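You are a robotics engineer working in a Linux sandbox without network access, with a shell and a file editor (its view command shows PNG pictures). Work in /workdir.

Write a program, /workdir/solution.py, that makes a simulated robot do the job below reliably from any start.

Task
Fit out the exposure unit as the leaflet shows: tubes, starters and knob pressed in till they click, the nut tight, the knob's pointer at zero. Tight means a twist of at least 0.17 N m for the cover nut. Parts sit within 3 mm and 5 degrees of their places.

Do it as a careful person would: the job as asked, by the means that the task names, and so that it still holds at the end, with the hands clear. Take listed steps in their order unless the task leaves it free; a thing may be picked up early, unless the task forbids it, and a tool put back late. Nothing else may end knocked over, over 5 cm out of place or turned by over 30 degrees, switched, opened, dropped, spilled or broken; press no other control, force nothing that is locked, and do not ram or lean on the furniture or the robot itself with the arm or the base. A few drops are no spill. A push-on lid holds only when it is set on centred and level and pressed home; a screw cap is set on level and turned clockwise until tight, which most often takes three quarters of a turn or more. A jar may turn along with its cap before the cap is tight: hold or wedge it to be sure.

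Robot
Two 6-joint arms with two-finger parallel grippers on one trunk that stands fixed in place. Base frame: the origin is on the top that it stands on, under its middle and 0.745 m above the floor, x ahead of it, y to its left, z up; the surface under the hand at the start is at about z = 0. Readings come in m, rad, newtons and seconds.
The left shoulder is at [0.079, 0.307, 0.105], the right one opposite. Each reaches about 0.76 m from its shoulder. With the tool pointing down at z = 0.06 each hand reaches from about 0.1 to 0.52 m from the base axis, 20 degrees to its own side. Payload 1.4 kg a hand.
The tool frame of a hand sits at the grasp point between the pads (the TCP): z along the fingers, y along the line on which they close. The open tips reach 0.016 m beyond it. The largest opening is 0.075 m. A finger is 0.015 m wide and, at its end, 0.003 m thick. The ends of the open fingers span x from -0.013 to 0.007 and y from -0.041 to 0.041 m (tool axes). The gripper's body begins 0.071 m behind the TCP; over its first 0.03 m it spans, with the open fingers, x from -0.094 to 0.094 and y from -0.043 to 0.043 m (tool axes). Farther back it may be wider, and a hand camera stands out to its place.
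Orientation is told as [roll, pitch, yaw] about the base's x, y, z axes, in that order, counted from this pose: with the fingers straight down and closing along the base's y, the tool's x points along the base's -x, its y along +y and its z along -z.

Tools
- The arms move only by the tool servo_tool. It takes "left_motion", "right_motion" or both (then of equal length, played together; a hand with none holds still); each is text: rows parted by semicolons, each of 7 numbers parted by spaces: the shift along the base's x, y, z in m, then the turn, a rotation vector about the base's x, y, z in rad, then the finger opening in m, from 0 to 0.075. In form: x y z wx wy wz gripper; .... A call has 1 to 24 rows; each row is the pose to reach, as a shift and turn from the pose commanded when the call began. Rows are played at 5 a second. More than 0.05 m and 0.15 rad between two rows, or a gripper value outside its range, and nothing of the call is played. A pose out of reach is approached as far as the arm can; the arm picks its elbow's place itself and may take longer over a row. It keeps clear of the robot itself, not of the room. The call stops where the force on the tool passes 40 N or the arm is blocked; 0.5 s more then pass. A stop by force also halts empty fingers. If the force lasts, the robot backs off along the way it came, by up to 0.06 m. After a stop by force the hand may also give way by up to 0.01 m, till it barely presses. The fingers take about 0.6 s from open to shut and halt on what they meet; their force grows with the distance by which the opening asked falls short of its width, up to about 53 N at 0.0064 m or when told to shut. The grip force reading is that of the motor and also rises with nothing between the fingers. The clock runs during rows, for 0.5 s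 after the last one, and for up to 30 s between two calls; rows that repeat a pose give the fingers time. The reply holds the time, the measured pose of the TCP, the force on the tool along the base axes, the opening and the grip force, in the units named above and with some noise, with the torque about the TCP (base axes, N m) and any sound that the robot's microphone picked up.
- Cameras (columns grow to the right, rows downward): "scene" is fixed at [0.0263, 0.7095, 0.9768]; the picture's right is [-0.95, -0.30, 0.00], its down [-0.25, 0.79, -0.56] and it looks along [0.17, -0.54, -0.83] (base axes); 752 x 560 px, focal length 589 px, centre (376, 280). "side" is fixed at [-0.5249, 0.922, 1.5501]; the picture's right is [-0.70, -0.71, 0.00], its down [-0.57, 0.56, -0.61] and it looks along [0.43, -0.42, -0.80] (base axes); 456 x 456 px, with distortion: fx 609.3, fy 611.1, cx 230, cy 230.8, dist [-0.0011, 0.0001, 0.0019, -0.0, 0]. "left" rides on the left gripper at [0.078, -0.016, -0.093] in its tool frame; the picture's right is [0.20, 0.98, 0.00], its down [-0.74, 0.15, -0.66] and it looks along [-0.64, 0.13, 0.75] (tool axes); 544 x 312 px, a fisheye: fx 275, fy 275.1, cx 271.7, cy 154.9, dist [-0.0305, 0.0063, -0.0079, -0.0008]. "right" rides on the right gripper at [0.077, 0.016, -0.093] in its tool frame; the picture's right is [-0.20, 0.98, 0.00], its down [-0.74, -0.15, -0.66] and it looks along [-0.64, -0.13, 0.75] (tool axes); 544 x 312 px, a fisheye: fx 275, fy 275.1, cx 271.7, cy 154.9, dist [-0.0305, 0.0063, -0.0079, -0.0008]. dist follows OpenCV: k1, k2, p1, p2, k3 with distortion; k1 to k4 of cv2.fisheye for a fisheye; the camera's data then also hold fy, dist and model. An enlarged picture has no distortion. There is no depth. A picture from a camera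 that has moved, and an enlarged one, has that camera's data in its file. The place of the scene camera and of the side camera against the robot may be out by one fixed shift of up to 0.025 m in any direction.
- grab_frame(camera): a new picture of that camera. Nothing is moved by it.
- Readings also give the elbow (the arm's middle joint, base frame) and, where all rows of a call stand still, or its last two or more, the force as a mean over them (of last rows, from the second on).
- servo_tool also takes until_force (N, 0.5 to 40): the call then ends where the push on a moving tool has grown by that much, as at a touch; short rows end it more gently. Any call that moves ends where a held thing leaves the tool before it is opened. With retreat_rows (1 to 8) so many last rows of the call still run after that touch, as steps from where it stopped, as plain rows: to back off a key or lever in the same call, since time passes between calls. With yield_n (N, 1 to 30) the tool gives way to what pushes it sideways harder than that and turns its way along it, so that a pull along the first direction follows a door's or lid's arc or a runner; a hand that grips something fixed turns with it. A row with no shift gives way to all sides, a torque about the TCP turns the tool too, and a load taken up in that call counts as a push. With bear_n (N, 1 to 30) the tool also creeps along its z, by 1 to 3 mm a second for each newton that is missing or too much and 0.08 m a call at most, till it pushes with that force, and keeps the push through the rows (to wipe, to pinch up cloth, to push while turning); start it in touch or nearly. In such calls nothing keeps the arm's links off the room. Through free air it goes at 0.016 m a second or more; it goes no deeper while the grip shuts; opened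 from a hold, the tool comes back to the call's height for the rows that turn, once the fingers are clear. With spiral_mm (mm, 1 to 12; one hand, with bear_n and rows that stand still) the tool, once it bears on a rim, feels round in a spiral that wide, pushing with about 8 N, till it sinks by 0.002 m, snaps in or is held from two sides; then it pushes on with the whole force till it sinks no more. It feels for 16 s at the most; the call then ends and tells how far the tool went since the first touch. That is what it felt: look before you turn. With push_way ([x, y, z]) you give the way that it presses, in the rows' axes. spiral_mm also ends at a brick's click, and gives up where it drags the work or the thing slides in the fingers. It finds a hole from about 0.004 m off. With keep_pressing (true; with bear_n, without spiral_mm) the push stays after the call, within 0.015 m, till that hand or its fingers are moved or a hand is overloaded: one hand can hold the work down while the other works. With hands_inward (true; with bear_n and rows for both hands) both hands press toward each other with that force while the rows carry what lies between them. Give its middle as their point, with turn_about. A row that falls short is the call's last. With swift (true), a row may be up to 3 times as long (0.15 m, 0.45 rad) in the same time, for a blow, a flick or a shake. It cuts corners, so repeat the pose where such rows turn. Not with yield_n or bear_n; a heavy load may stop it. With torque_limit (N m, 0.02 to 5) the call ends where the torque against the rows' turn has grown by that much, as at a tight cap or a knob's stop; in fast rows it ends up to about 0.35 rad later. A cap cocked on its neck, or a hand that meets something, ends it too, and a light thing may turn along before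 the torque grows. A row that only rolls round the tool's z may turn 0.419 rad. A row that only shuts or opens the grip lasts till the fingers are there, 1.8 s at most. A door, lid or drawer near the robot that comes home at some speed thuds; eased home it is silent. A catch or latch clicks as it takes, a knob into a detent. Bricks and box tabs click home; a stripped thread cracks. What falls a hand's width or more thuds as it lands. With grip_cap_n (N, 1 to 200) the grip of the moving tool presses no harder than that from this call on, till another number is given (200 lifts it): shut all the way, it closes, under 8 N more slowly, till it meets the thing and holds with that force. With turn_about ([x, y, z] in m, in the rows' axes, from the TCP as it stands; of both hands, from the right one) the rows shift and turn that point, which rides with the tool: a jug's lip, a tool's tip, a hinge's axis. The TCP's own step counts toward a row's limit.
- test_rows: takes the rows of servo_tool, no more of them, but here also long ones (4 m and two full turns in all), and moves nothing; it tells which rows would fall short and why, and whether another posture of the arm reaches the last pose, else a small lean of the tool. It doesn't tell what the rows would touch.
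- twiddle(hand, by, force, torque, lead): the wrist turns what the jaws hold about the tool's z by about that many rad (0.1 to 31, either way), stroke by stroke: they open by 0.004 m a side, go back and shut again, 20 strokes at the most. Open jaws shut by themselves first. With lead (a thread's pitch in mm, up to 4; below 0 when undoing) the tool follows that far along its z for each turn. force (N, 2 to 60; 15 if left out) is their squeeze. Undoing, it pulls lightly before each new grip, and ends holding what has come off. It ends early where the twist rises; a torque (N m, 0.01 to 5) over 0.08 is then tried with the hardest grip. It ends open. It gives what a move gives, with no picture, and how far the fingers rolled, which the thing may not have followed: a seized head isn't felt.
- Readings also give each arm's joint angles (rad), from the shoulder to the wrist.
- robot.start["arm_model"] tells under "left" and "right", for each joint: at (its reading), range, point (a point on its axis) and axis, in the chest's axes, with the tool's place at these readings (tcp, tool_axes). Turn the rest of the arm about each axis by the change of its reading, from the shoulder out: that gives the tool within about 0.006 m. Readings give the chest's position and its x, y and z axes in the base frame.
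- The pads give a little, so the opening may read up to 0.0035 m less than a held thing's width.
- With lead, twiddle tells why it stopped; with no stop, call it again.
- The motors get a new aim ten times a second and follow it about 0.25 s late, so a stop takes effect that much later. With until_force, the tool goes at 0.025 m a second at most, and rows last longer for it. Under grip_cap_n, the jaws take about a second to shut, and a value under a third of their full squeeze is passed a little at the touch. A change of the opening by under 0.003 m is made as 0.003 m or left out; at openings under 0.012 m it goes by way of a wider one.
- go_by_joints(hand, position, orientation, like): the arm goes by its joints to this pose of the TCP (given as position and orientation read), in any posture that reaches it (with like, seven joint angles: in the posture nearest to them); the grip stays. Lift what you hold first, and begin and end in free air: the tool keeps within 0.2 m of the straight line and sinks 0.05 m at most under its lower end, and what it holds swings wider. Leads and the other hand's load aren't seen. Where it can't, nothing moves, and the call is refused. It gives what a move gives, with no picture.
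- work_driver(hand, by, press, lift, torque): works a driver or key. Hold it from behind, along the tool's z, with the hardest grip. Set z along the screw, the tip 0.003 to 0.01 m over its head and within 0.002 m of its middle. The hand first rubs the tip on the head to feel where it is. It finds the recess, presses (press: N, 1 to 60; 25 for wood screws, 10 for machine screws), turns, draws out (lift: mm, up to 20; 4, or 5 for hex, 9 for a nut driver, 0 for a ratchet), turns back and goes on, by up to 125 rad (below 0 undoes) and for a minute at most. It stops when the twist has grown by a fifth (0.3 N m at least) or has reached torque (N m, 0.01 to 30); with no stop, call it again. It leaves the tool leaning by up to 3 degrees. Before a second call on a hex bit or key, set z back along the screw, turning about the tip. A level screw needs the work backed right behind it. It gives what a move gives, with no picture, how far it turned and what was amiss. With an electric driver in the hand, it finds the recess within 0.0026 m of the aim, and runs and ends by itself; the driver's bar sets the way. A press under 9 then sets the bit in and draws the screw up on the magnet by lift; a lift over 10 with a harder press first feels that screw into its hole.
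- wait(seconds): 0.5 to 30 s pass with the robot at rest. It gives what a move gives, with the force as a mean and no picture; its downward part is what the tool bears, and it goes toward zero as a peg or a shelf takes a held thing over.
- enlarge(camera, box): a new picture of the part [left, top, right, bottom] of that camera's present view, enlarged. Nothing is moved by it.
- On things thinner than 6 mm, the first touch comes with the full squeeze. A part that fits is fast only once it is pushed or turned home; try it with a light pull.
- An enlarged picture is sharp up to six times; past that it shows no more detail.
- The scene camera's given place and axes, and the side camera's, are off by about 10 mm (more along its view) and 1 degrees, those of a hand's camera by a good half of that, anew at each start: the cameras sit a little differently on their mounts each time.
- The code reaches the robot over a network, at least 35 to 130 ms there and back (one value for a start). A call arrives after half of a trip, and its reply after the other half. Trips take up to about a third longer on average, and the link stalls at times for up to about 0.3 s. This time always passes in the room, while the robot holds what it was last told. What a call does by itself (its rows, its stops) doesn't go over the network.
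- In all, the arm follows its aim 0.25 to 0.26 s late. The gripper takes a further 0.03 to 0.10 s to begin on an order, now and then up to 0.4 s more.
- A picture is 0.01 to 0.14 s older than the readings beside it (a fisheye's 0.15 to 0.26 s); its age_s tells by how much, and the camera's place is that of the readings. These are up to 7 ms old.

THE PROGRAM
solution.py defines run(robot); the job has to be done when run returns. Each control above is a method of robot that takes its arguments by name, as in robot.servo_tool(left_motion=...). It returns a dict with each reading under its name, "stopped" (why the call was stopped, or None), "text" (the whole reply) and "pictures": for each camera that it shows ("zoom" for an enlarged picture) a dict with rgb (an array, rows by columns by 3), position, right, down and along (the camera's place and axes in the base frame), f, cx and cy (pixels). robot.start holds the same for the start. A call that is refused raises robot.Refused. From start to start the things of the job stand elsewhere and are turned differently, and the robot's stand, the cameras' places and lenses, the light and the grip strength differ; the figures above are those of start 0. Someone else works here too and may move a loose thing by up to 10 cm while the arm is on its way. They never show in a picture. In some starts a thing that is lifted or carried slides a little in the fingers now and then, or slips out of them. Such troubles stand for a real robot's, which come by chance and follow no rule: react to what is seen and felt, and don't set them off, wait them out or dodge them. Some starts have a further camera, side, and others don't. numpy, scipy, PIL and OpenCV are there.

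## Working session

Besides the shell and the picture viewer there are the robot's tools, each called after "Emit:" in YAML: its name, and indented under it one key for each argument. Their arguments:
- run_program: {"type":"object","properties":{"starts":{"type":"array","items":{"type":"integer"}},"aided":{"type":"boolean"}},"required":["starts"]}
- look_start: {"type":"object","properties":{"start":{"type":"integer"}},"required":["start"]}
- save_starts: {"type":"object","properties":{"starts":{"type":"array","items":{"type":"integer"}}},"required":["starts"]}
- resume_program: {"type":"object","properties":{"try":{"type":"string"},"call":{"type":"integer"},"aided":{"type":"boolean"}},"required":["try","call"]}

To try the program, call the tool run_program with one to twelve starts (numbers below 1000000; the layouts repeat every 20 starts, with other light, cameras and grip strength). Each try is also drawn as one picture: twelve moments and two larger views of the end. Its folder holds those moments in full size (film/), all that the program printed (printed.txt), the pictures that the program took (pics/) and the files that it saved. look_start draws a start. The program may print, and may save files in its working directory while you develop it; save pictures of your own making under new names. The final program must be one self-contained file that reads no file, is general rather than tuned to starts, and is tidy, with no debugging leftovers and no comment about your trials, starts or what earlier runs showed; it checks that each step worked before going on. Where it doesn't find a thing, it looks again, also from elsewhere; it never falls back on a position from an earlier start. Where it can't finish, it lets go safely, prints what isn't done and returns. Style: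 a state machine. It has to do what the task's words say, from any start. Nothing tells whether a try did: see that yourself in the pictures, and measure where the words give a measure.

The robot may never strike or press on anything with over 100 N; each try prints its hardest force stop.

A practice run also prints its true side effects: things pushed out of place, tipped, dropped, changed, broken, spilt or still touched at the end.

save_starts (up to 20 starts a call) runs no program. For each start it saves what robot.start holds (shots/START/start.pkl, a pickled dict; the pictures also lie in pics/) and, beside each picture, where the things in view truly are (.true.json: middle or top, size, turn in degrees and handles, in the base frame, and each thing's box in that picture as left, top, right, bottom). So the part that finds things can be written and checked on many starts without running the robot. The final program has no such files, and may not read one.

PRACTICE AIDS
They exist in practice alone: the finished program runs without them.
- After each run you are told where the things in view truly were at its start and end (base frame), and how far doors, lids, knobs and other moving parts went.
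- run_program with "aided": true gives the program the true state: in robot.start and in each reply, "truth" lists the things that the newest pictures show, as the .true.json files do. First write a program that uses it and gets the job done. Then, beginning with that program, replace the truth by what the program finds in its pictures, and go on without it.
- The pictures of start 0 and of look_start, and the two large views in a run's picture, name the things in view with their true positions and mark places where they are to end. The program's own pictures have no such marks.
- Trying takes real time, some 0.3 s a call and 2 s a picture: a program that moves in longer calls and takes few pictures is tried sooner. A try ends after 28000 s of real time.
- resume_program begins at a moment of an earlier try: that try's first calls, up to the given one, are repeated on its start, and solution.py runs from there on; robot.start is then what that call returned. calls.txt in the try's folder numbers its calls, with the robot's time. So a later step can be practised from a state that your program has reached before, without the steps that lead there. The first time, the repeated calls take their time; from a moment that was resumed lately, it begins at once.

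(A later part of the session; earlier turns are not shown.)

```bash
cd /workdir; cat src/c_models.py | sed -n 1,175p; cat expF.py; cat build.sh
```

```text
# ---------------------------------------------------------------- the kit and the hand
# The world frame is the unit's: its origin is the unit's middle on the board's top, x points away from the robot.

TABLE = -0.009
FLOOR, RIM, LEDGE = 0.006, 0.055, 0.047
LAMP_BAY, TIMER_BAY = 0.041, -0.122
HOLDERS, SOCKETS = (-0.067, -0.029, 0.029, 0.067), (-0.069, -0.024, 0.024, 0.069)


def unit_shape():
    blocks = [box(-0.1, 0.1, -0.165, 0.165, 0, FLOOR, BLUE), box(-0.096, 0.096, -0.083, -0.079, FLOOR, RIM, BLUE),
              box(-0.096, 0.096, -0.079, -0.074, FLOOR, LEDGE, BLUE), box(-0.096, 0.096, 0.156, 0.161, FLOOR, LEDGE, BLUE)]
    for s in (-1, 1):
        blocks += [box(s * 0.096, s * 0.1, -0.165, 0.165, 0, RIM, BLUE), box(-0.1, 0.1, s * 0.161, s * 0.165, 0, RIM, BLUE),
                   box(s * 0.089, s * 0.096, -0.161, -0.083, FLOOR, LEDGE, BLUE)]
        mouth, end, back = LAMP_BAY + s * np.array([0.094, 0.1073, 0.112])
        for x in HOLDERS:
            blocks += [box(x - 0.012, x + 0.012, mouth, back, FLOOR, 0.0194, WHITE),
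                       box(x - 0.012, x + 0.012, end, back, FLOOR, 0.0318, WHITE)]
            blocks += [box(x + k * 0.0085, x + k * 0.012, mouth, back, FLOOR, 0.0318, WHITE) for k in (-1, 1)]
    rounds = [(0, TIMER_BAY, 0.003, 0, FLOOR, 0.066, STEEL)]
    for x in SOCKETS:
        rounds += [(x, TIMER_BAY, 0.0145, 0.0111, FLOOR, 0.016, WHITE), (x, TIMER_BAY, 0.0111, 0, FLOOR, 0.008, WHITE)]
    return Shape(blocks, rounds)


UNIT = unit_shape()

TIP, FRONT = 0.016, 0.006
FINGER = [(0, 0.0113, 0, 0.0029), (0.0243, 0.0325, 0.0004, 0.0066), (0.044, 0.0498, 0.0016, 0.013),
          (0.058, 0.07, 0.002, 0.019), (0.066, 0.098, 0.0025, 0.0235), (0.085, 0.098, 0.0025, 0.024)]
MOUNT = pose((0.0773, -0.016, -0.093), rot((-0.5995, -0.488, 1.3037)))


def hand_shape(opening, shown=0, slack=0.0):
    """The hand in the tool frame, grown by `slack`; the `shown` pieces nearest to the tips count as a model to fit.

    FINGER lists a finger's sections: height over the tip, width, inner face and outer face."""
    blocks = [box(-0.092, 0.012, -0.052, 0.052, -0.095, -0.066, HAND)]
    for side in (-1, 1):
        cuts = [(TIP - h + slack, (FRONT - width - slack, FRONT + h / 60 + slack, side * (opening / 2 + inner - slack),
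                                   side * (opening / 2 + outer + slack))) for h, width, inner, outer in FINGER]
        blocks += [wedge(*a, *b, BLACK if k < shown else HAND) for k, (a, b) in enumerate(zip(cuts, cuts[1:]))]
    return Shape(blocks)


def hand_points(opening):
    """Points on the underside of the hand in the tool frame: those of the fingers, and those of the body."""
    h = np.r_[np.arange(0, 0.03, 0.003), np.arange(0.03, 0.07, 0.005)]
    width, inner, outer = (np.interp(h, *np.array(FINGER)[:, [0, k]].T) for k in (1, 2, 3))
    lines = [(0, inner), (1, inner), (0, outer), (0.5, outer), (1, outer)]
    fingers = [np.c_[FRONT - back * width, side * (opening / 2 + y), TIP - h] for back, y in lines for side in (-1, 1)]
    rail = itertools.product((-0.092, -0.06, -0.025, 0.012), np.linspace(-0.052, 0.052, 9), [-0.068])
    camera = itertools.product((0.066, 0.08), (-0.03, -0.015, 0, 0.015, 0.03), [-0.076])
    behind = itertools.product([0.094], (-0.03, -0.015, 0, 0.015, 0.03), [-0.092])
    return np.vstack(fingers), np.array([*rail, *camera, *behind, (0.03, 0, -0.1), (0.05, 0, -0.095)])


def grips(points, closing, approach, tilts, depth):
    """Tool poses that pinch at the points, with the tips `depth` past them, tilted about the closing direction."""
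    poses = []
    for point, y, tilt in itertools.product(points, (np.array(closing), -np.array(closing)), tilts):
        z = rot(y * tilt * DEG) @ approach
        poses.append(pose(point + z * (depth - TIP), np.c_[np.cross(y, z), y, z]))
    return np.array(poses)


class Kind:
    """A kind of part: its model, where it can be gripped, and where and how it goes into the unit.

    turns: the motions that leave the part as it is. mark: the paint by which a small part is spotted.
    Heights over the seat: from `lift` it comes straight down, at `entry` it first meets the unit, under `home` it is
    in, and at `drop` it is let go. guides: the rims that it has to pass (height, direction, dip, leeway).
    A part without guides is a round fit: a peg, or else it has a bore that goes over a pin."""

    def __init__(self, name, shape, grips, turns, seats, lift, entry, home, drop=0.0, guides=(), peg=False, clicks=False,
                 lean=35, weight=0.2, mark=None):
        self.name, self.shape, self.turns, self.seats = name, shape, turns, seats
        self.lift, self.entry, self.home, self.drop = lift, entry, home, drop
        self.guides, self.peg, self.clicks, self.lean = guides, peg, clicks, lean * DEG
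        self.weight, self.mark, self.round = weight, mark, len(turns) > 2
        self.radius = norm(shape.points, axis=1).max()
        self.cloud = shape.points[np.unique(np.round(shape.points / min(self.radius / 4, 0.008)), axis=0, return_index=True)[1]]
        if weight > 1:
            underside = np.mgrid[shape.lo[0]:shape.hi[0]:0.018, shape.lo[1]:shape.hi[1]:0.018, shape.lo[2]:0:1]
            self.cloud = np.vstack([self.cloud, underside.reshape(3, -1).T])
        free = [(G, width) for width, poses in grips for G in poses
                if not shape.contains(apply(G, np.vstack(hand_points(width + 0.004))), 0.0005).any()]
        self.grips, self.widths = (np.array(column) for column in zip(*free))

    def nearest(self, T, other):
        """Of the poses that look just like T, the one nearest to the other."""
        T = min(T @ self.turns, key=lambda turned: norm(turned[:3, 2 * self.round:3] - other[:3, 2 * self.round:3]))
        return pose(T[:3, 3], turn_onto(other[:3, 2], T[:3, 2]) @ other[:3, :3]) if self.round else T

    def lies_in(self, T, seat):
        """Whether a part at T has entered the seat, though it may not be home."""
        off = gap(T, self.nearest(seat, T))
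        return norm(off[:2]) < 0.005 and -0.008 < off[2] < self.home + 0.002 and norm(off[3:5]) < 8 * DEG

    def tidy(self, T):
        """The pose of a round part with its x axis upward, so that its grips come out level."""
        if not self.round or abs(T[2, 2]) > 0.999:
            return T
        y = unit(np.cross(T[:3, 2], EZ))
        return pose(T[:3, 3], np.c_[np.cross(y, T[:3, 2]), y, T[:3, 2]])

    def resting(self, R, x, y, level):
        """The pose with this attitude in which the part just touches the level."""
        return pose((x, y, level - (self.shape.points @ R[2]).min()), R)


TILTS, STEEP = np.arange(-40, 41, 8), np.r_[-np.arange(46, 181, 7), np.arange(46, 181, 7)]
ALONG_Y, LYING = np.c_[EZ, EX, EY], np.c_[EZ, -EY, EX]


def round_grips(height):
    return np.vstack([grips([EZ * height], EY, -EZ, TILTS, 0.007), grips([EZ * height], EY, -EZ, STEEP, 0.005)])


REFLECTOR = Kind(
    "reflector",
    Shape([box(-0.0945, 0.0945, -0.0925, 0.0925, -0.012, -0.011, STEEL), box(-0.0018, 0.0018, -0.0925, 0.0925, -0.011, 0.0115, STEEL),
           *[box(s * 0.093, s * 0.0945, -0.0925, 0.0925, -0.011, -0.0003, STEEL) for s in (-1, 1)]]),
    [(0.006, grips([(0, y, 0.003) for y in (-0.04, -0.02, 0, 0.02, 0.04)], EX, -EZ, TILTS, 0.009))], spins(2),
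    [pose((0, LAMP_BAY, FLOOR + 0.012))], lift=0.07, entry=RIM - FLOOR, home=0.006, weight=1.8,
    guides=[(0.049, EX, 0.0065, 0.003), (0.026, EY, 0.0055, 0.003)])
TUBE = Kind(
    "tube",
    Shape(rounds=[(0, 0, 0.00785, 0, -0.098, 0.098, VIOLET), (0, 0, 0.00785, 0, -0.106, -0.098, STEEL), (0, 0, 0.00785, 0, 0.098, 0.106, STEEL)]),
    [(0.015, grips([EZ * z for z in (-0.048, 0, 0.048)], EY, -EX, TILTS, 0.007))],
    np.array([pose(R=rot(EX * flip) @ rot(EZ * roll)) for flip in (0, np.pi) for roll in (0, -0.15, 0.15)]),
    [pose((x, LAMP_BAY, 0.0277), ALONG_Y) for x in HOLDERS], lift=0.04, entry=0.012, home=0.005, clicks=True,
    guides=[(0.012, EY, 0.0045, 0.005)])
STARTER = Kind(
    "starter",
    Shape(rounds=[(0, 0, 0.01065, 0, -0.017, 0.0027, WHITE), (0, 0, 0.01065, 0, 0.0027, 0.0096, GREEN), (0, 0, 0.01065, 0, 0.0096, 0.017, WHITE)]),
    [(0.021, round_grips(0.01)), (0.035, grips([EZ * 0], EZ, -EX, TILTS, 0.004))], spins(24),
    [pose((x, TIMER_BAY, 0.0255)) for x in SOCKETS], lift=0.045, entry=0.008, home=0.0045, peg=True, clicks=True, mark=GREEN)
COVER = Kind(
    "timer cover",
    Shape([box(-0.095, 0.095, -0.038, 0.038, -0.013, -0.005, BLACK), box(0.03, 0.08, -0.0043, 0.0043, -0.005, 0.013, BLACK)],
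          [(-0.056, 0, 0.0027, 0, -0.005, 0.005, STEEL), (0, 0, 0.0033, 0, -0.005, -0.0049, STEEL)]),
    [(0.0095, grips([(x, 0, 0.005) for x in (0.038, 0.05)], EY, -EZ, TILTS, 0.007))], spins(1),
    [pose((0, TIMER_BAY, LEDGE + 0.013))], lift=0.035, entry=0.019, home=0.004, weight=1.2)
NUT = Kind(
    "nut",
    Shape(rounds=[(0, 0, 0.0118, 0.0033, -0.003, 0.008, BRASS), (0, 0, 0.0075, 0.0033, -0.008, -0.003, BRASS)]),
    [(0.0232, round_grips(0.003)), (0.0164, grips([EZ * 0], EZ, -EX, TILTS, 0.004))], spins(24),
    [pose((0, TIMER_BAY, RIM + 0.008))], lift=0.025, entry=0.011, home=0.008, drop=0.004, lean=25, mark=BRASS)
POINTER, KNOB_BODY = box(0.002, 0.0135, -0.0014, 0.0014, 0.0087, 0.009, WHITE), (0, 0, 0.0148, 0, -0.009, 0.0087, RED)
KNOB = Kind(
    "knob", Shape([POINTER], [KNOB_BODY]),
    [(0.03, combine(spins(24), grips([EZ * 0.002], EY, -EZ, TILTS, 0.006)[:len(TILTS)]))], spins(1),
    [pose((-0.056, TIMER_BAY, RIM + 0.009))], lift=0.025, entry=0.01, home=0.006, clicks=True, mark=RED)
PANE = Kind(
    "pane",
    Shape([box(s * 0.083, s * 0.095, -0.119, 0.119, -0.009, 0.0087, BLACK) for s in (-1, 1)]
          + [box(-0.083, 0.083, s * 0.107, s * 0.119, -0.009, 0.0087, BLACK) for s in (-1, 1)]),
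    [(0.012, combine(spins(2), grips([(*middle + along * np.cross(across, EZ)[:2], 0.003 + abs(tilt) * 7e-5)], across, -EZ, [tilt], 0.006)))
     for middle, across in (((0.089, 0), EX), ((0, 0.113), EY)) for along in (-0.03, 0, 0.03) for tilt in TILTS],
    spins(2), [pose((0, LAMP_BAY, LEDGE + 0.009))], lift=0.03, entry=0.008, home=0.0055, drop=0.004, lean=41, weight=2.0,
    guides=[(0.008, EX + EY, 0.003, 0.003)])
KINDS = (REFLECTOR, TUBE, STARTER, COVER, NUT, KNOB, PANE)

BOARD_EDGES = (-0.195, 0.375, -0.47, 0.47)
BOARD = Shape([box(*BOARD_EDGES, TABLE, 0, GROUND)])
LEAFLET = Shape([box(0.17 + h / 2, 0.37, -0.215, 0.215, 0, h + 0.055, HAND) for h in (0, 0.055, 0.11, 0.165, 0.22)])
WALLS = Shape([box(0.39, 0.5, -0.9, 1, 0, 1, HAND), box(-0.7, 0.5, -0.9, -0.68, 0, 1, HAND)])
TUBE_REST = Shape([box(-0.18, -0.04, y0, y1, 0, top, BLACK) for y0, y1, top in ((0.255, 0.395, 0.004), (0.255, 0.265, 0.018), (0.385, 0.395, 0.018))])
CRADLE = 0.0113
STAND = Shape([box(0.02, 0.1, y - 0.1, y + 0.1, 0, 0.022, HAND) for y in (-0.3, 0.3)],
              [(0, 0, 0.05, 0, 0, 0.3, HAND), *[(0.06, y, 0.055, 0, 0, 0.16, HAND) for y in (-0.3, 0.3)]])
SETS = dict(A=(((12, 7, 0), -0.0024, 0.011, 0.003), 0.005), B=(((20, 13, 7), -0.0024, 0.011, 0.0035), 0.008), C=(((20, 13, 7), -0.0015, 0.008, 0.007), 0.008))
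Job.next_kind = lambda self: next((k for k in (COVER, NUT, KNOB) if self.free_seats(k)), None)
_seat = Job.seat
def _grope(a, poses):
    for T in poses[:1], poses[1:2], poses[2:]:
        _g0(a, T)
_g0 = Arm.grope
def seat(self):
    global BORE, DIP
    kind = self.part.kind
    if kind.name not in STATE:
        STATE[kind.name] = 1
        for k in range(12):
            name = 'ABC'[k % 3]; BORE, DIP = SETS[name]
            if k in (3, 4, 5): Arm.grope = lambda a, poses: _grope(a, poses) if len(poses) == 5 else _g0(a, poses)
            h = self.insert(self.move, 3 * (k > 2)); Arm.grope = _g0
            log('TRIAL', kind.name, name, 'ok' if h < kind.home else 'FAIL', '%.1f' % (h * 1000))
            self.arm.relax(); self.arm.slide(raised(self.arm.tool, kind.lift - h), 0.04)
    BORE, DIP = SETS['B']
    return _seat(self)
Job.seat = seat
def tighten(self):
    self.part.seat = NUT.seats[0]; return self.choose
Job.tighten = tighten
#!/bin/sh
cd /workdir; : > solution.py
for f in src/[a-z]_*.py; do cat $f >> solution.py; printf '\n\n' >> solution.py; done
[ -n "$1" ] && cat src/devtail.py "$@" >> solution.py
python3 -c "compile(open('/workdir/solution.py').read(),'s','exec')" && wc -l solution.py
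```

```bash
cd /workdir; cat src/devtail.py; ls runs/ | tail -20
```

```text
# ======================= dev only
import pickle, time, traceback
from PIL import Image
np.set_printoptions(precision=4, suppress=True, linewidth=200)
LOG = open('log.txt', 'w'); STATE = dict(n=0, k=0, truth=None, t=0)
def log(*a): print('[%d]' % STATE['n'], *a, file=LOG, flush=True)
def mm(v): return '(' + ' '.join('%.1f' % (x * 1000) for x in np.ravel(v)) + ')'
def e6(v): return mm(v[:3]) + '(' + ' '.join('%.1f' % (x / DEG) for x in v[3:]) + ')'
NAMES = {'reflector': REFLECTOR, 'ultraviolet tube': TUBE, 'lamp starter': STARTER, 'timer cover': COVER, 'cover nut': NUT, 'timer knob': KNOB, 'framed pane': PANE}
class Spy:
    def __init__(s, robot): s.robot = robot; s.start = robot.start; s.Refused = robot.Refused
    def __getattr__(s, name):
        def f(**kw):
            STATE['n'] += 1
            try: r = getattr(s.robot, name)(**kw)
            except s.robot.Refused as e: log('REFUSED', name, e); raise
            if r.get('truth'): STATE['truth'] = r['truth']
            STATE['t'] = r.get('t', STATE['t'])
            extra = [l for l in r['text'].split('\n') if l.strip() and not l.startswith(('t:', 'left_', 'right_', 'chest', 'left joints', 'right joints', 'stops so far'))]
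            if name not in ('enlarge', 'grab_frame') and (extra or r['stopped']): log('  TEXT', name, {k: v for k, v in kw.items() if 'motion' not in k}, r['stopped'], extra)
            return r
        return f
def overlay(view, bodies, others=()):
    im = view.rgb.copy()
    for sh, T, col in bodies:
        o = Outline(view, sh, T, others, 4)
        for u, v in view.project(apply(T, o.P)): cv2.circle(im, (int(round(u)), int(round(v))), 0, col, -1)
    return im
_locate = locate
def locate(view, shape, T, cov, others=(), **kw):
    t0 = time.process_time(); fit = _locate(view, shape, T, cov, others, **kw)
    name = 'unit' if shape is UNIT else next((k.name.replace(' ', '') for k in KINDS if k.shape is shape), 'hand')
    STATE['k'] += 1; tag = 'f%04d_%03d_%s' % (STATE['n'], STATE['k'], name)
    log('  fit', tag, 'sup %.2f n %d' % (fit.support, fit.points), 'moved', e6(gap(fit.T, T)), 'pri', mm(np.sqrt(np.diag(cov))[:3]), 'post', mm(np.sqrt(np.diag(fit.cov))[:3]))
    Image.fromarray(overlay(view, [(shape, fit.T, (255, 0, 255))], others)).save(tag + '.jpg', quality=88)
    return fit
_marks = put_right
def put_right(view, kind, T, others):
    T2 = _marks(view, kind, T, others)
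    if not np.allclose(T, T2): log('  MARKS', kind.name, e6(gap(T2, T)))
    return T2
_home = Arm.home_in
def home_in(self, T, point, tol, **kw):
    n0 = STATE['n']; e0 = lever(point - T[:3, 3]) @ gap(T, self.tool); w = _home(self, T, point, tol, **kw)
    log('  home', self.name, e6(e0), '->', e6(lever(point - T[:3, 3]) @ gap(T, self.tool)), 'in', STATE['n'] - n0); return w
Arm.home_in = home_in
_slide = Arm.slide
def slide(self, T, *a, **kw):
    d = gap(T, self.tool); r = _slide(self, T, *a, **kw); log('  slide', self.name, e6(d), 'left', e6(gap(T, self.tool)), 'F', self.force); return r
Arm.slide = slide
_fingers = Arm.set_fingers
def set_fingers(self, *a, **kw):
    T = self.tool; r = _fingers(self, *a, **kw); log('  fingers', self.name, a, 'width %.4f' % self.width, r[self.name + '_grip_force'], 'moved', e6(gap(self.tool, T))); return r
Arm.set_fingers = set_fingers
TRACE = []
_call = Arm.call
def call(self, control, **kw):
    e = dict(n=STATE['n'] + 1, name=self.name, control=control, kw=kw, aim0=self.aim.copy(), brace0=self.brace.copy(), q0=self.q.copy(), load=self.load.copy(), held=self.held and self.held.kind.name)
    r = _call(self, control, **kw); e.update(q=self.q.copy(), force=self.force, stopped=r['stopped'], text=r['text']); TRACE.append(e); return r
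Arm.call = call
def true_parts(things, U):
    out = []
    for t in things:
        k = NAMES.get(t['name'])
        if not k: continue
        c = np.array(t['centre']) - U; y = np.radians(t['yaw'])
        if k is TUBE: R = rot(EZ * y) @ LYING
        elif k in (STARTER, NUT) and t['tilt'] > 45: R = rot(EZ * (y - np.pi / 2)) @ LYING
        else: R = rot(EZ * (y + np.pi / 2))
        out.append(Part(k, pose(c, R), spread((0.003, 0.003, 0.0007), (1, 1, 4))))
    return out
def nearest_truth(part, T, U):
    c = [t for t in STATE['truth'] or [] if NAMES.get(t['name']) is part.kind]
    if not c: return 'no truth'
    t = min(c, key=lambda t: norm(np.array(t['centre']) - U - T[:3, 3]))
    return 'truth-est %s yaw %s tilt %s' % (mm(np.array(t['centre']) - U - T[:3, 3]), t['yaw'], t['tilt'])

def traced(cls, name, after=None):
    f = getattr(cls, name)
    def g(self, *a, **kw):
        r = f(self, *a, **kw)
        after(self, r, *a, **kw); return r
    setattr(cls, name, g)
def truth_all(): return STATE['truth'] or []
def tru(self, part, T=None):
    if 'U' not in STATE: return ''
    u = [t for t in truth_all() if t['name'] == 'exposure unit']
    if u: STATE['U'] = np.array(u[0]['centre']) * (1, 1, 0) + (0, 0, 0.009)
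    return nearest_truth(part, part.T if T is None else T, STATE['U']) + (' uyaw %s' % u[0]['yaw'] if u and u[0]['yaw'] != -90 else '')
def held_off(a):
    j = STATE['job']
    if not (a.held and j.move and j.move.seat is not None): return ''
    return e6(j.offset(a, raised(j.move.end, -a.held.kind.drop)))
traced(Arm, 'grope', lambda a, r, *_: log('  GROPE', held_off(a), 'F', a.force))
traced(Arm, 'push', lambda a, r, f: log('  PUSH', f, held_off(a), 'F', a.force))
traced(Hands, 'check_hold', lambda j, r, a, *_: log('  HOLD', held_off(a), 'grip', e6(gap(inv(j.move.grip @ a.grip), pose())), tru(j, a.held, a.tool @ a.grip)))
traced(Bench, 'note', lambda j, r, a, v, k, fit: r and log(' NOTE', k.name, mm(j.parts[-1].T[:3, 3]), 'up %.2f' % j.parts[-1].T[2, 2], 'sup %.2f shown %.2f' % (fit.support, fit.shown), tru(j, j.parts[-1])))
traced(Bench, 'scan', lambda j, r, *a, **k: r and log('  LEADS', [(k.name, mm(p)) for k, p in r]))
traced(Bench, 'look_at', lambda j, r, t, *a, **k: log(' LOOK', mm(t), r and r.name))
traced(Hands, 'run_down', lambda j, r, a, t: log('  STROKE', r, len(t), [x for x in TWISTS[-4:]]))
traced(Hands, 'pull_tight', lambda j, r, a, t: log('  PULL', r, TWISTS[-12:]))
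traced(Bench, 'see_pointer', lambda j, r, a, k: log('  POINTER %.1f' % (r / DEG), tru(j, k)))
TWISTS = []
traced(Arm, 'follow', lambda a, r, *_, **k: TWISTS.append(a.twist))
def state_log(name):
    f = getattr(Job, name)
    def g(self):
        STATE['job'] = self; m = self.move
        log('STATE', name, 't %.0f cpu %.0f' % (STATE['t'], time.process_time()), *([self.part.kind.name, m.arm.name, 'cost %.1f' % m.cost, mm(m.start[:3, 3]), '->', mm(m.end[:3, 3]), 'grip', mm(m.grip[:3, 3]), 'z', (m.end @ m.grip)[:3, 2]] if name == 'fetch' else []))
        if name in ('choose', 'tighten', 'seat', 'check', 'dial', 'finish'): save_ck(self, name)
        try: r = f(self)
        except Exception as e:
            log('TROUBLE', repr(e))
            if not isinstance(e, (Trouble, self.robot.Refused)): log(traceback.format_exc())
            raise
        finally:
            if name == 'check': log(' RESULT', self.part.kind.name, tru(self, self.part))
        return r
    setattr(Job, name, g)
for _n in ('set_up', 'survey', 'choose', 'fetch', 'shift', 'seat', 'press', 'tighten', 'dial', 'release', 'check', 'recover', 'finish'): state_log(_n)
SHARED = {('kind', i): k for i, k in enumerate(KINDS)}
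SHARED.update({('seat', i, j): x for i, k in enumerate(KINDS) for j, x in enumerate(k.seats)})
IDS = {id(v): k for k, v in SHARED.items()}
def save_ck(job, name):
    class P(pickle.Pickler):
        def persistent_id(s, o):
            if isinstance(o, Spy): return ('robot',)
            if isinstance(o, type) and o.__name__ in ('Arm', 'Part', 'Move', 'View', 'Linkage', 'Job'): return ('cls', o.__name__)
            return IDS.get(id(o))
    for a in job.arms: a.lens.rgb = a.lens.channels = a.lens.open = None
    with open('ck_%04d_%s.pkl' % (STATE['n'], name), 'wb') as f: P(f).dump((job, name, {k: STATE[k] for k in ('n', 'k', 'U', 't') if k in STATE}))
def load_ck(path, robot):
    class U(pickle.Unpickler):
        def persistent_load(s, k): return robot if k == ('robot',) else globals()[k[1]] if k[0] == 'cls' else SHARED[k]
    return U(open(path, 'rb')).load()
RESUME = None
def run(robot):
    import resource, glob
    spy = Spy(robot)
    if RESUME:
        t = robot.start['t']; job = None
        for path in RESUME:
            j, name, st = load_ck(path, spy)
            if job is None or abs(st['t'] - t) < abs(STATE['t'] - t): job, first = j, name; STATE.update(st)
        log('RESUMED', first, STATE['t'], t); job.run(getattr(job, first))
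    else:
        th = robot.start.get('truth')
        if th: STATE['U'] = np.array([t for t in th if t['name'] == 'exposure unit'][0]['centre']) * (1, 1, 0) + (0, 0, 0.009)
        job = Job(spy); job.run(job.set_up)
    pickle.dump(TRACE, open('trace.pkl', 'wb'))
    print('calls', STATE['n'], 't %.0f cpu %.0f mem %d' % (STATE['t'], time.process_time(), resource.getrusage(0).ru_maxrss / 1000))
011_start0
011_start1
011_start2
011_start3
012_start3
013_start12
013_start15
013_start19
013_start4
013_start5
013_start6
013_start7
014_start28
014_start29
014_start30
014_start31
014_start35
014_start36
014_start37
014_start38
```

```bash
cd /workdir; ls runs/014_start31 | grep -v '^f0\|^ck_' ; grep -n "TRIAL\|TROUBLE\|STATE\|blocked" runs/014_start31/log.txt | cut -c1-260 | sed -n 1,90p
```

```text
calls.txt
f1116_195_knob.jpg
film
film.png
log.txt
pics
printed.txt
solution.py
trace.pkl
1:[0] STATE set_up t 0 cpu 1
23:[29] STATE survey t 69 cpu 14
51:[63] STATE choose t 224 cpu 106
52:[63] STATE fetch t 224 cpu 106 timer cover left cost 1.2 (60.2 -217.0 13.0) -> (0.0 -122.0 60.0) grip (34.3 0.0 13.2) z [ 0.4067  0.     -0.9135]
54:[66] TROUBLE Trouble('the timer cover is not where it was')
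55:[66] STATE recover t 234 cpu 107
56:[66] STATE survey t 234 cpu 107
59:[70] STATE choose t 244 cpu 110
60:[70] STATE fetch t 244 cpu 111 timer cover left cost 0.7 (20.2 -267.1 13.0) -> (0.0 -122.0 60.0) grip (34.3 0.0 13.2) z [ 0.4067  0.     -0.9135]
82:[98] TRIAL timer cover A ok -0.0
94:[114] TRIAL timer cover B ok -0.8
107:[129] TRIAL timer cover C ok 0.0
122:[144] TRIAL timer cover A ok 0.2
136:[158] TRIAL timer cover B ok 1.7
151:[176] TRIAL timer cover C ok 0.5
164:[191] TRIAL timer cover A ok 0.3
177:[208] TRIAL timer cover B ok 0.9
189:[219] TRIAL timer cover C ok 1.6
201:[232] TRIAL timer cover A ok 2.1
214:[249] TRIAL timer cover B ok 0.3
227:[269] TRIAL timer cover C ok 0.3
229:[271] STATE seat t 737 cpu 146
240:[282] STATE release t 759 cpu 149
242:[285] STATE check t 764 cpu 149
246:[287] STATE choose t 764 cpu 150
247:[287] STATE fetch t 764 cpu 150 nut left cost 0.1 (-168.9 -280.2 8.0) -> (0.0 -122.0 67.0) grip (-2.5 0.0 11.7) z [ 0.2387 -0.1378 -0.9613]
269:[310] TRIAL nut A FAIL 10.9
281:[322] TRIAL nut B ok 6.4
293:[336] TRIAL nut C ok 6.3
312:[352] TRIAL nut A ok 5.3
314:[355]   TEXT servo_tool {} stopped in row 8 (left hand): the arm was blocked; the commanded pose is now the measured one ['stopped in row 8 (left hand): the arm was blocked; the commanded pose is now the measured one']
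315:[355] STATE recover t 904 cpu 168
318:[363] STATE survey t 924 cpu 170
354:[440] STATE choose t 1103 cpu 186
355:[440] TROUBLE Trouble('no nut was found')
356:[440] STATE recover t 1103 cpu 186
357:[440] STATE survey t 1103 cpu 186
364:[452] STATE choose t 1127 cpu 191
365:[452] STATE fetch t 1127 cpu 191 nut left cost 0.8 (-80.1 -215.7 58.3) -> (0.0 -122.0 67.0) grip (-1.3 0.0 11.9) z [ 0.0984  0.0984 -0.9903]
376:[462] STATE seat t 1149 cpu 194
389:[475] STATE release t 1191 cpu 200
391:[478] STATE choose t 1196 cpu 200
392:[478] STATE fetch t 1196 cpu 200 knob left cost 1.0 (-145.1 -411.5 9.0) -> (-56.0 -122.0 64.0) grip (-2.6 -4.6 10.5) z [ 0.265   0.4589 -0.848 ]
416:[505] TRIAL knob A ok -0.3
428:[516] TRIAL knob B ok -1.1
440:[528] TRIAL knob C ok -0.4
454:[542] TRIAL knob A ok -0.8
468:[554] TRIAL knob B ok -1.5
482:[569] TRIAL knob C ok 0.6
494:[582] TRIAL knob A ok -1.3
506:[595] TRIAL knob B ok -0.7
518:[608] TRIAL knob C ok 0.9
530:[620] TRIAL knob A ok 0.3
542:[630] TRIAL knob B ok -0.7
554:[646] TRIAL knob C ok 0.2
556:[648] STATE seat t 1599 cpu 273
567:[658] STATE press t 1628 cpu 280
574:[664] TROUBLE Trouble('the knob did not click')
575:[664] STATE recover t 1638 cpu 280
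580:[674] STATE survey t 1665 cpu 282
584:[678] STATE choose t 1669 cpu 284
585:[678] STATE fetch t 1669 cpu 284 knob left cost 1.6 (-145.3 -414.8 9.0) -> (-56.0 -122.0 64.0) grip (-2.6 -4.6 10.5) z [ 0.265   0.4589 -0.848 ]
596:[692] STATE seat t 1691 cpu 286
607:[706] STATE press t 1734 cpu 294
614:[712] TROUBLE Trouble('the knob did not click')
615:[712] STATE recover t 1744 cpu 294
617:[716] STATE survey t 1750 cpu 294
650:[790] STATE choose t 1924 cpu 317
651:[790] TROUBLE Trouble('no knob was found')
652:[790] STATE recover t 1924 cpu 317
653:[790] STATE survey t 1924 cpu 317
694:[883] STATE choose t 2145 cpu 357
695:[883] TROUBLE Trouble('no knob was found')
696:[883] STATE recover t 2145 cpu 357
697:[883] STATE survey t 2145 cpu 357
730:[961] STATE choose t 2330 cpu 389
731:[961] TROUBLE Trouble('no knob was found')
732:[961] STATE recover t 2330 cpu 389
733:[961] STATE survey t 2330 cpu 389
763:[1029] STATE choose t 2495 cpu 415
764:[1029] TROUBLE Trouble('no knob was found')
765:[1029] STATE recover t 2495 cpu 415
766:[1029] STATE survey t 2495 cpu 415
799:[1098] STATE choose t 2661 cpu 441
800:[1098] TROUBLE Trouble('no knob was found')
801:[1098] STATE recover t 2661 cpu 441
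802:[1098] STATE survey t 2661 cpu 441
811:[1111] STATE choose t 2682 cpu 449
812:[1111] STATE fetch t 2682 cpu 449 knob left cost 0.4 (-72.3 -147.0 64.0) -> (-56.0 -122.0 64.0) grip (0.0 4.1 11.1) z [-0.     -0.4067 -0.9135]
814:[1116] TROUBLE Trouble('the knob is not where it was')
```

```bash
cd /workdir; sed -n 255,325p runs/014_start31/log.txt | cut -c1-230; grep -n "^35[0-9]\|^ *35[0-9]" runs/014_start31/calls.txt | cut -c1-200 | head -12
```

```text
[298]   fingers left (0, 200) width 0.0224 53.4 moved (0.3 -0.3 0.1)(-0.1 -0.1 0.1)
[299]   slide left (0.0 0.0 40.0)(0.0 0.0 0.0) left (-1.0 0.2 2.2)(-0.0 -0.0 -0.0) F [ 0.  -0.1 -2.5]
[300]   fit f0300_088_nut sup 0.82 n 86 moved (-0.1 0.2 0.6)(0.1 -0.0 -0.0) pri (0.6 0.9 1.0) post (0.1 0.2 0.2)
[300]   HOLD (-171.6 -158.5 -16.2)(-0.3 0.4 -0.0) grip (-0.3 0.0 -1.3)(-0.1 -0.3 0.0) truth-est (1.6 2.5 -0.8) yaw 65.0 tilt 0
[303]   fit f0303_089_unit sup 0.75 n 367 moved (0.2 -1.4 -0.2)(-0.1 -0.0 -0.1) pri (1.3 1.0 0.5) post (0.4 0.2 0.3)
[304]   fit f0304_090_unit sup 0.80 n 301 moved (0.0 -0.0 0.0)(0.0 0.0 0.0) pri (0.4 0.2 0.3) post (0.2 0.1 0.2)
[304]   fit f0304_091_nut sup 0.80 n 76 moved (-0.3 0.2 0.8)(0.0 -0.1 -0.0) pri (0.9 0.6 1.0) post (0.3 0.1 0.2)
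[304]   HOLD (2.3 2.2 28.3)(0.2 -0.6 0.0) grip (-0.1 -0.0 -1.6)(-0.1 -0.2 -0.0) truth-est (0.7 -0.2 -0.3) yaw 95.0 tilt 1
[305]   slide left (-8.3 -2.2 -13.2)(-0.2 -11.4 -0.0) left (-0.7 -2.1 -0.4)(-0.5 0.3 -0.2) F [ 3.  -1.   1.2]
[306]   fit f0306_092_unit sup 0.87 n 204 moved (0.1 -0.6 0.3)(-0.0 -0.1 -0.1) pri (1.1 0.8 0.6) post (0.3 0.1 0.3)
[306]   fit f0306_093_nut sup 0.80 n 77 moved (-0.2 0.0 0.5)(-0.0 -0.0 -0.0) pri (0.9 0.6 1.0) post (0.3 0.1 0.2)
[306]   HOLD (-2.9 2.5 15.6)(0.5 -12.2 -0.0) grip (-0.4 -0.0 -1.3)(-0.0 -0.2 -0.0) truth-est (-0.1 0.5 -0.6) yaw 95.0 tilt 13
[308]   home left (-1.2 -2.6 0.2)(-0.5 0.2 -0.2) -> (0.7 0.6 0.6)(-0.2 0.2 -0.2) in 2
[310]   GROPE (6.8 -3.7 10.9)(-0.9 -2.2 -0.0) F [ 3.4 -1.8  5.3]
[310] TRIAL nut A FAIL 10.9
[312]   slide left (0.0 0.0 14.1)(0.0 0.0 0.0) left (-0.4 0.0 1.3)(-0.2 -0.2 0.0) F [-1.   0.6 -1.6]
[316]   fit f0316_094_unit sup 0.75 n 355 moved (-0.4 -1.4 -0.4)(-0.1 0.1 -0.2) pri (1.5 1.3 0.5) post (0.4 0.2 0.3)
[317]   fit f0317_095_unit sup 0.86 n 232 moved (0.2 -0.0 -0.1)(-0.0 -0.0 -0.0) pri (0.4 0.2 0.3) post (0.2 0.1 0.2)
[317]   fit f0317_096_nut sup 0.78 n 79 moved (-0.4 0.2 0.8)(-0.0 -0.0 -0.0) pri (0.9 0.6 1.0) post (0.3 0.1 0.2)
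[317]   HOLD (-0.8 0.1 25.1)(-0.1 0.1 -0.0) grip (-0.1 -0.0 -1.5)(-0.0 -0.2 -0.0) truth-est (0.8 -0.1 -0.1) yaw 95.0 tilt 0
[318]   slide left (-7.7 -0.1 -10.9)(0.1 -20.1 0.0) left (0.9 -0.6 -1.2)(-0.0 -0.2 -0.2) F [ 2.7 -0.9  0.4]
[319]   fit f0319_097_unit sup 0.89 n 225 moved (0.1 0.2 0.4)(-0.0 -0.1 0.1) pri (1.1 1.0 0.7) post (0.3 0.1 0.3)
[319]   fit f0319_098_nut sup 0.78 n 77 moved (-0.2 0.1 0.5)(-0.0 -0.1 -0.0) pri (0.9 0.6 1.0) post (0.3 0.1 0.1)
[319]   HOLD (-5.9 0.4 16.1)(0.1 -19.8 -0.0) grip (-0.4 -0.1 -1.3)(-0.0 -0.1 -0.0) truth-est (-0.1 -0.4 -0.1) yaw 94.0 tilt 20
[319]   home left (0.7 -0.4 -0.6)(-0.0 -0.2 -0.1) -> (0.7 -0.4 -0.6)(-0.0 -0.2 -0.1) in 0
[322]   GROPE (0.8 -0.9 6.4)(0.1 -0.5 -0.0) F [ 3.3 -0.7  2.2]
[322] TRIAL nut B ok 6.4
[324]   slide left (0.0 0.0 18.6)(0.0 0.0 0.0) left (0.4 -0.7 17.6)(-0.4 -0.8 0.0) F [ -0.4   1.6 -17.7]
[328]   fit f0328_099_unit sup 0.34 n 407 moved (0.3 -2.1 -0.1)(-0.1 -0.0 -0.9) pri (1.6 1.3 0.5) post (0.7 0.2 0.4)
[329]   fit f0329_100_unit sup 0.62 n 235 moved (4.1 -2.8 1.5)(-0.3 -0.7 -2.6) pri (1.6 1.3 0.5) post (0.7 0.1 0.3)
[329]   fit f0329_101_nut sup 0.75 n 70 moved (-0.9 0.5 -1.3)(-1.2 -3.1 0.0) pri (0.9 0.5 1.0) post (0.3 0.1 0.2)
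[329]   HOLD (-10.8 -0.1 7.1)(0.4 0.7 0.0) grip (0.5 0.0 0.6)(-0.4 3.1 -0.0) truth-est (4.8 0.1 -1.1) yaw 82.0 tilt 0 uyaw -93.0
[330]   slide left (3.4 4.3 7.2)(-10.4 -18.0 0.0) left (4.5 4.0 8.5)(-1.1 -1.5 2.0) F [ 4.8 -5.8 -5.6]
[331]   fit f0331_102_unit sup 0.67 n 283 moved (1.3 -1.5 0.4)(-0.1 -0.1 -0.5) pri (1.3 0.9 0.6) post (0.8 0.1 0.3)
[331]   fit f0331_103_nut sup 0.23 n 72 moved (-0.9 0.3 -1.6)(-0.3 -0.5 -0.0) pri (0.9 0.6 1.0) post (0.5 0.3 0.3)
[331]   HOLD (-9.6 0.1 6.3)(0.1 0.2 0.0) grip (1.4 -0.0 0.7)(-0.8 -15.3 0.1) truth-est (3.6 0.9 -0.3) yaw 79.0 tilt 0 uyaw -93.0
[335]   home left (7.9 1.0 10.8)(-10.4 -17.4 1.7) -> (12.2 -1.0 8.5)(-0.2 -2.7 -0.1) in 4
[336]   GROPE (-17.4 2.3 6.3)(0.7 1.2 -0.0) F [-3.8  0.9 -2. ]
[336] TRIAL nut C ok 6.3
[338]   slide left (0.0 0.0 18.7)(0.0 0.0 0.0) left (7.7 -4.3 18.0)(-1.2 -2.4 -0.1) F [  0.7  -2.4 -19. ]
[342]   fit f0342_104_unit sup 0.19 n 519 moved (-1.0 1.3 -0.2)(0.0 0.1 0.0) pri (1.6 1.3 0.5) post (0.8 0.3 0.4)
[343]   fit f0343_105_unit sup 0.07 n 123 moved (-1.0 2.9 -0.2)(0.2 0.1 -0.3) pri (1.6 1.3 0.5) post (0.8 0.2 0.3)
[343]   fit f0343_106_nut sup 0.73 n 84 moved (0.4 -0.2 -0.9)(-3.4 -8.2 0.2) pri (0.9 0.6 1.0) post (0.2 0.1 0.2)
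[343]   HOLD (-35.0 11.0 7.5)(0.2 0.2 -0.0) grip (1.1 -0.0 1.4)(-2.0 -6.5 0.1) truth-est (17.0 -10.0 -1.5) yaw 80.0 tilt 0 uyaw -98.0
[344]   slide left (40.8 -14.4 8.6)(5.8 10.2 0.0) left (16.2 -5.1 7.6)(-1.4 -4.5 0.2) F [ -9.7  -0.1 -15.4]
[345]   fit f0345_107_unit sup 0.54 n 179 moved (0.7 3.2 1.2)(0.2 -0.1 -0.7) pri (1.7 1.3 0.6) post (0.5 0.1 0.3)
[345]   fit f0345_108_nut sup 0.23 n 89 moved (-0.8 0.2 -1.8)(0.0 -0.1 0.0) pri (0.9 0.6 1.0) post (0.3 0.2 0.5)
[345]   HOLD (-12.4 -0.1 5.9)(-0.8 0.4 0.0) grip (0.9 0.0 2.5)(-2.3 10.3 -0.2) truth-est (4.4 0.1 0.1) yaw 82.0 tilt 0 uyaw -94.0
[347]   TEXT servo_tool {} None ['left hand out of reach, approached as far as the arm can: row 3 (row 3: joint 4 at its end (1 is at the shoulder); short by 0.005 m and 0.035 rad)']
[348]   TEXT servo_tool {} None ['left hand out of reach, approached as far as the arm can: row 2 (row 2: joint 4 at its end (1 is at the shoulder); short by 0.009 m and 0.035 rad)']
[349]   TEXT servo_tool {} None ['left hand out of reach, approached as far as the arm can: row 2 (row 2: joint 4 at its end (1 is at the shoulder); short by 0.009 m and 0.052 rad)']
[349]   home left (14.6 -1.0 10.6)(6.7 10.1 -1.3) -> (-19.3 6.0 7.9)(1.3 3.9 -0.7) in 4
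[350]   TEXT servo_tool {} None ['left hand out of reach, approached as far as the arm can: row 3 (row 3: joint 4 at its end (1 is at the shoulder); short by 0.01 m and 0.035 rad)']
[350]   GROPE (23.5 -5.1 8.2)(4.0 6.3 -0.0) F [ 6.6 -9.1 -9.6]
[351]   TEXT servo_tool {} None ['left hand out of reach, approached as far as the arm can: row 8 (row 8: joint 4 at its end (1 is at the shoulder); short by 0.003 m and 0.017 rad)']
[351]   GROPE (22.9 -5.2 8.3)(3.1 4.3 0.0) F [ 9.8 -9.2 -9.7]
[352]   GROPE (28.5 -8.1 5.3)(-4.5 -11.8 0.0) F [-6.8  2.7  9.3]
[352] TRIAL nut A ok 5.3
[354]   slide left (0.0 0.0 19.7)(0.0 0.0 0.0) left (0.3 -0.5 18.4)(2.5 4.7 0.1) F [-11.4   1.6  10. ]
[355]   TEXT servo_tool {} stopped in row 8 (left hand): the arm was blocked; the commanded pose is now the measured one ['stopped in row 8 (left hand): the arm was blocked; the commanded pose is now the measured one']
[355] STATE recover t 904 cpu 168
[358]   fit f0358_109_nut sup 0.27 n 75 moved (-1.2 0.4 0.5)(-0.1 0.0 -0.0) pri (0.9 0.6 1.0) post (0.3 0.1 0.2)
[362]   fingers left (0.033,) width 0.0329 0.1 moved (0.3 -1.3 -2.2)(-0.3 0.1 -0.1)
[363] STATE survey t 924 cpu 170
[365]   fingers left (0.075,) width 0.0749 0.1 moved (-0.0 0.6 0.2)(0.1 -0.0 -0.1)
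[365]  LOOK (-82.5 -220.6 10.0) left
[367]   LEADS [('nut', '(-24.9 -263.0)')]
[368]  LOOK (-24.9 -263.0 10.0) left
[370]   LEADS [('nut', '(-59.7 -255.5)')]
[371]  LOOK (-59.7 -255.5 10.0) left
[373]   LEADS [('nut', '(-80.9 -209.7)')]
350:350 891.8 s servo_tool
351:351 894.0 s servo_tool
352:352 896.8 s servo_tool
353:353 898.9 s servo_tool
354:354 901.1 s servo_tool
355:355 903.8 s servo_tool
356:356 907.1 s servo_tool
357:357 910.7 s servo_tool
358:358 910.7 s enlarge
359:359 914.6 s servo_tool
```

```bash
cd /workdir; grep -n "TRIAL\|TROUBLE\|STATE\|blocked" runs/014_start37/log.txt | cut -c1-200 | sed -n 1,70p; cat runs/014_start37/printed.txt | head -40 | cut -c1-250
```

```text
1:[0] STATE set_up t 0 cpu 1
23:[28] STATE survey t 67 cpu 14
54:[68] STATE choose t 233 cpu 104
55:[68] STATE fetch t 233 cpu 104 timer cover left cost 1.2 (63.2 -216.8 13.0) -> (0.0 -122.0 60.0) grip (34.3 0.0 13.2) z [ 0.4067  0.     -0.9135]
76:[91] TRIAL timer cover A ok -0.1
88:[106] TRIAL timer cover B ok 2.3
100:[120] TRIAL timer cover C ok 2.5
114:[134] TRIAL timer cover A ok -0.3
129:[153] TRIAL timer cover B ok 1.1
144:[174] TRIAL timer cover C ok 2.3
156:[186] TRIAL timer cover A ok 0.8
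168:[198] TRIAL timer cover B ok 0.7
180:[211] TRIAL timer cover C ok 1.4
192:[223] TRIAL timer cover A FAIL 18.0
204:[239] TRIAL timer cover B ok 1.0
216:[253] TRIAL timer cover C FAIL 18.9
218:[255] STATE seat t 628 cpu 138
229:[264] STATE release t 648 cpu 141
231:[267] STATE check t 653 cpu 141
235:[269] STATE choose t 653 cpu 142
236:[269] STATE fetch t 653 cpu 142 nut left cost 0.2 (-182.6 -344.7 8.0) -> (0.0 -122.0 67.0) grip (-2.5 0.0 11.7) z [ 0.2387 -0.1378 -0.9613]
258:[292] TRIAL nut A ok 6.7
270:[306] TRIAL nut B ok 6.6
280:[318] STATE recover t 748 cpu 154
285:[327] STATE survey t 768 cpu 157
289:[331] STATE choose t 774 cpu 158
290:[331] STATE fetch t 774 cpu 160 nut right cost 7.2 (-197.0 -335.6 11.8) -> (-118.9 -224.2 8.0) grip (5.8 0.0 9.9) z [ 0.6427 -0.0127 -0.766 ]
294:[337] TROUBLE Trouble('something is under the right hand')
295:[337] STATE recover t 792 cpu 161
297:[340] STATE survey t 797 cpu 161
300:[344] STATE choose t 806 cpu 163
301:[344] STATE fetch t 806 cpu 165 nut right cost 11.4 (-199.5 -337.3 11.8) -> (-151.2 -305.9 9.6) grip (-10.1 0.0 7.3) z [ 0.7959 -0.0659 -0.6018]
305:[351] TROUBLE Trouble('something is under the right hand')
306:[351] STATE recover t 828 cpu 166
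308:[354] STATE survey t 833 cpu 166
311:[361] STATE choose t 853 cpu 167
312:[361] STATE fetch t 853 cpu 170 nut right cost 11.2 (-192.8 -336.0 11.8) -> (-155.3 -127.5 9.6) grip (-10.1 0.0 7.3) z [ 0.6832  0.4136 -0.6018]
316:[369] TROUBLE Trouble('something is under the right hand')
317:[369] STATE recover t 880 cpu 171
319:[372] STATE survey t 884 cpu 171
320:[372] TROUBLE Trouble('the right arm has no free way')
321:[372] STATE recover t 884 cpu 173
323:[375] STATE survey t 892 cpu 173
327:[380] STATE choose t 898 cpu 175
328:[380] STATE fetch t 898 cpu 177 nut right cost 9.4 (-197.2 -336.8 11.8) -> (-139.0 -282.0 9.6) grip (-9.5 0.0 8.5) z [ 0.7187 -0.0296 -0.6947]
341:[394] STATE shift t 922 cpu 180
343:[399] TROUBLE Trouble('something is under the right hand')
344:[399] STATE recover t 938 cpu 181
349:[405]   TEXT servo_tool {} stopped in row 19 (right hand): the arm was blocked (upper arm on something outside); the commanded pose is now the measured one ['the right upper arm leant on something
350:[405] TROUBLE Trouble('the right arm was stopped: stopped in row 19 (right hand): the arm was blocked (upper arm on something outside); the commanded pose is now the measured one')
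351:[405] STATE recover t 953 cpu 184
356:[408] STATE survey t 958 cpu 184
357:[408] TROUBLE Trouble('the right arm has no free way')
358:[408] STATE recover t 958 cpu 187
363:[411] STATE survey t 966 cpu 187
364:[411] TROUBLE Trouble('the right arm has no free way')
365:[411] STATE recover t 966 cpu 189
370:[414] STATE survey t 973 cpu 189
371:[414] TROUBLE Trouble('the right arm has no free way')
372:[414] STATE recover t 973 cpu 192
376:[417]   TEXT servo_tool {} stopped in row 9 (right hand): the arm was blocked (forearm on something outside); the commanded pose is now the measured one ['the right forearm leant on something, up 
377:[417] TROUBLE Trouble('the right arm was stopped: stopped in row 9 (right hand): the arm was blocked (forearm on something outside); the commanded pose is now the measured one')
378:[417] STATE recover t 981 cpu 192
383:[420] STATE finish t 985 cpu 192
384:[420] TROUBLE Trouble('the right arm has no free way')
385:[420] STATE recover t 985 cpu 195
389:[423]   TEXT servo_tool {} stopped in row 9 (right hand): the arm was blocked (forearm on something outside); the commanded pose is now the measured one ['the right forearm leant on something, up 
390:[423] TROUBLE Trouble('the right arm was stopped: stopped in row 9 (right hand): the arm was blocked (forearm on something outside); the commanded pose is now the measured one')
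391:[423] STATE recover t 993 cpu 195
396:[426] STATE finish t 998 cpu 195
Setback: something is under the left hand.
Setback: something is under the right hand.
Setback: something is under the right hand.
Setback: something is under the right hand.
Setback: the right arm has no free way.
Setback: something is under the right hand.
Setback: the right arm cannot reach there.
Setback: the right arm was stopped: stopped in row 19 (right hand): the arm was blocked (upper arm on something outside); the commanded pose is now the measured one.
Setback: the right arm has no free way.
Setback: the right arm has no free way.
Setback: the right arm has no free way.
Setback: the right arm was stopped: stopped in row 9 (right hand): the arm was blocked (forearm on something outside); the commanded pose is now the measured one.
Setback: the right arm has no free way.
Setback: the right arm was stopped: stopped in row 9 (right hand): the arm was blocked (forearm on something outside); the commanded pose is now the measured one.
Setback: the right arm has no free way.
Not fitted: reflector (1), tube (4), starter (4), nut (1), knob (1), pane (1)
calls 426 t 998 cpu 197 mem 207
```

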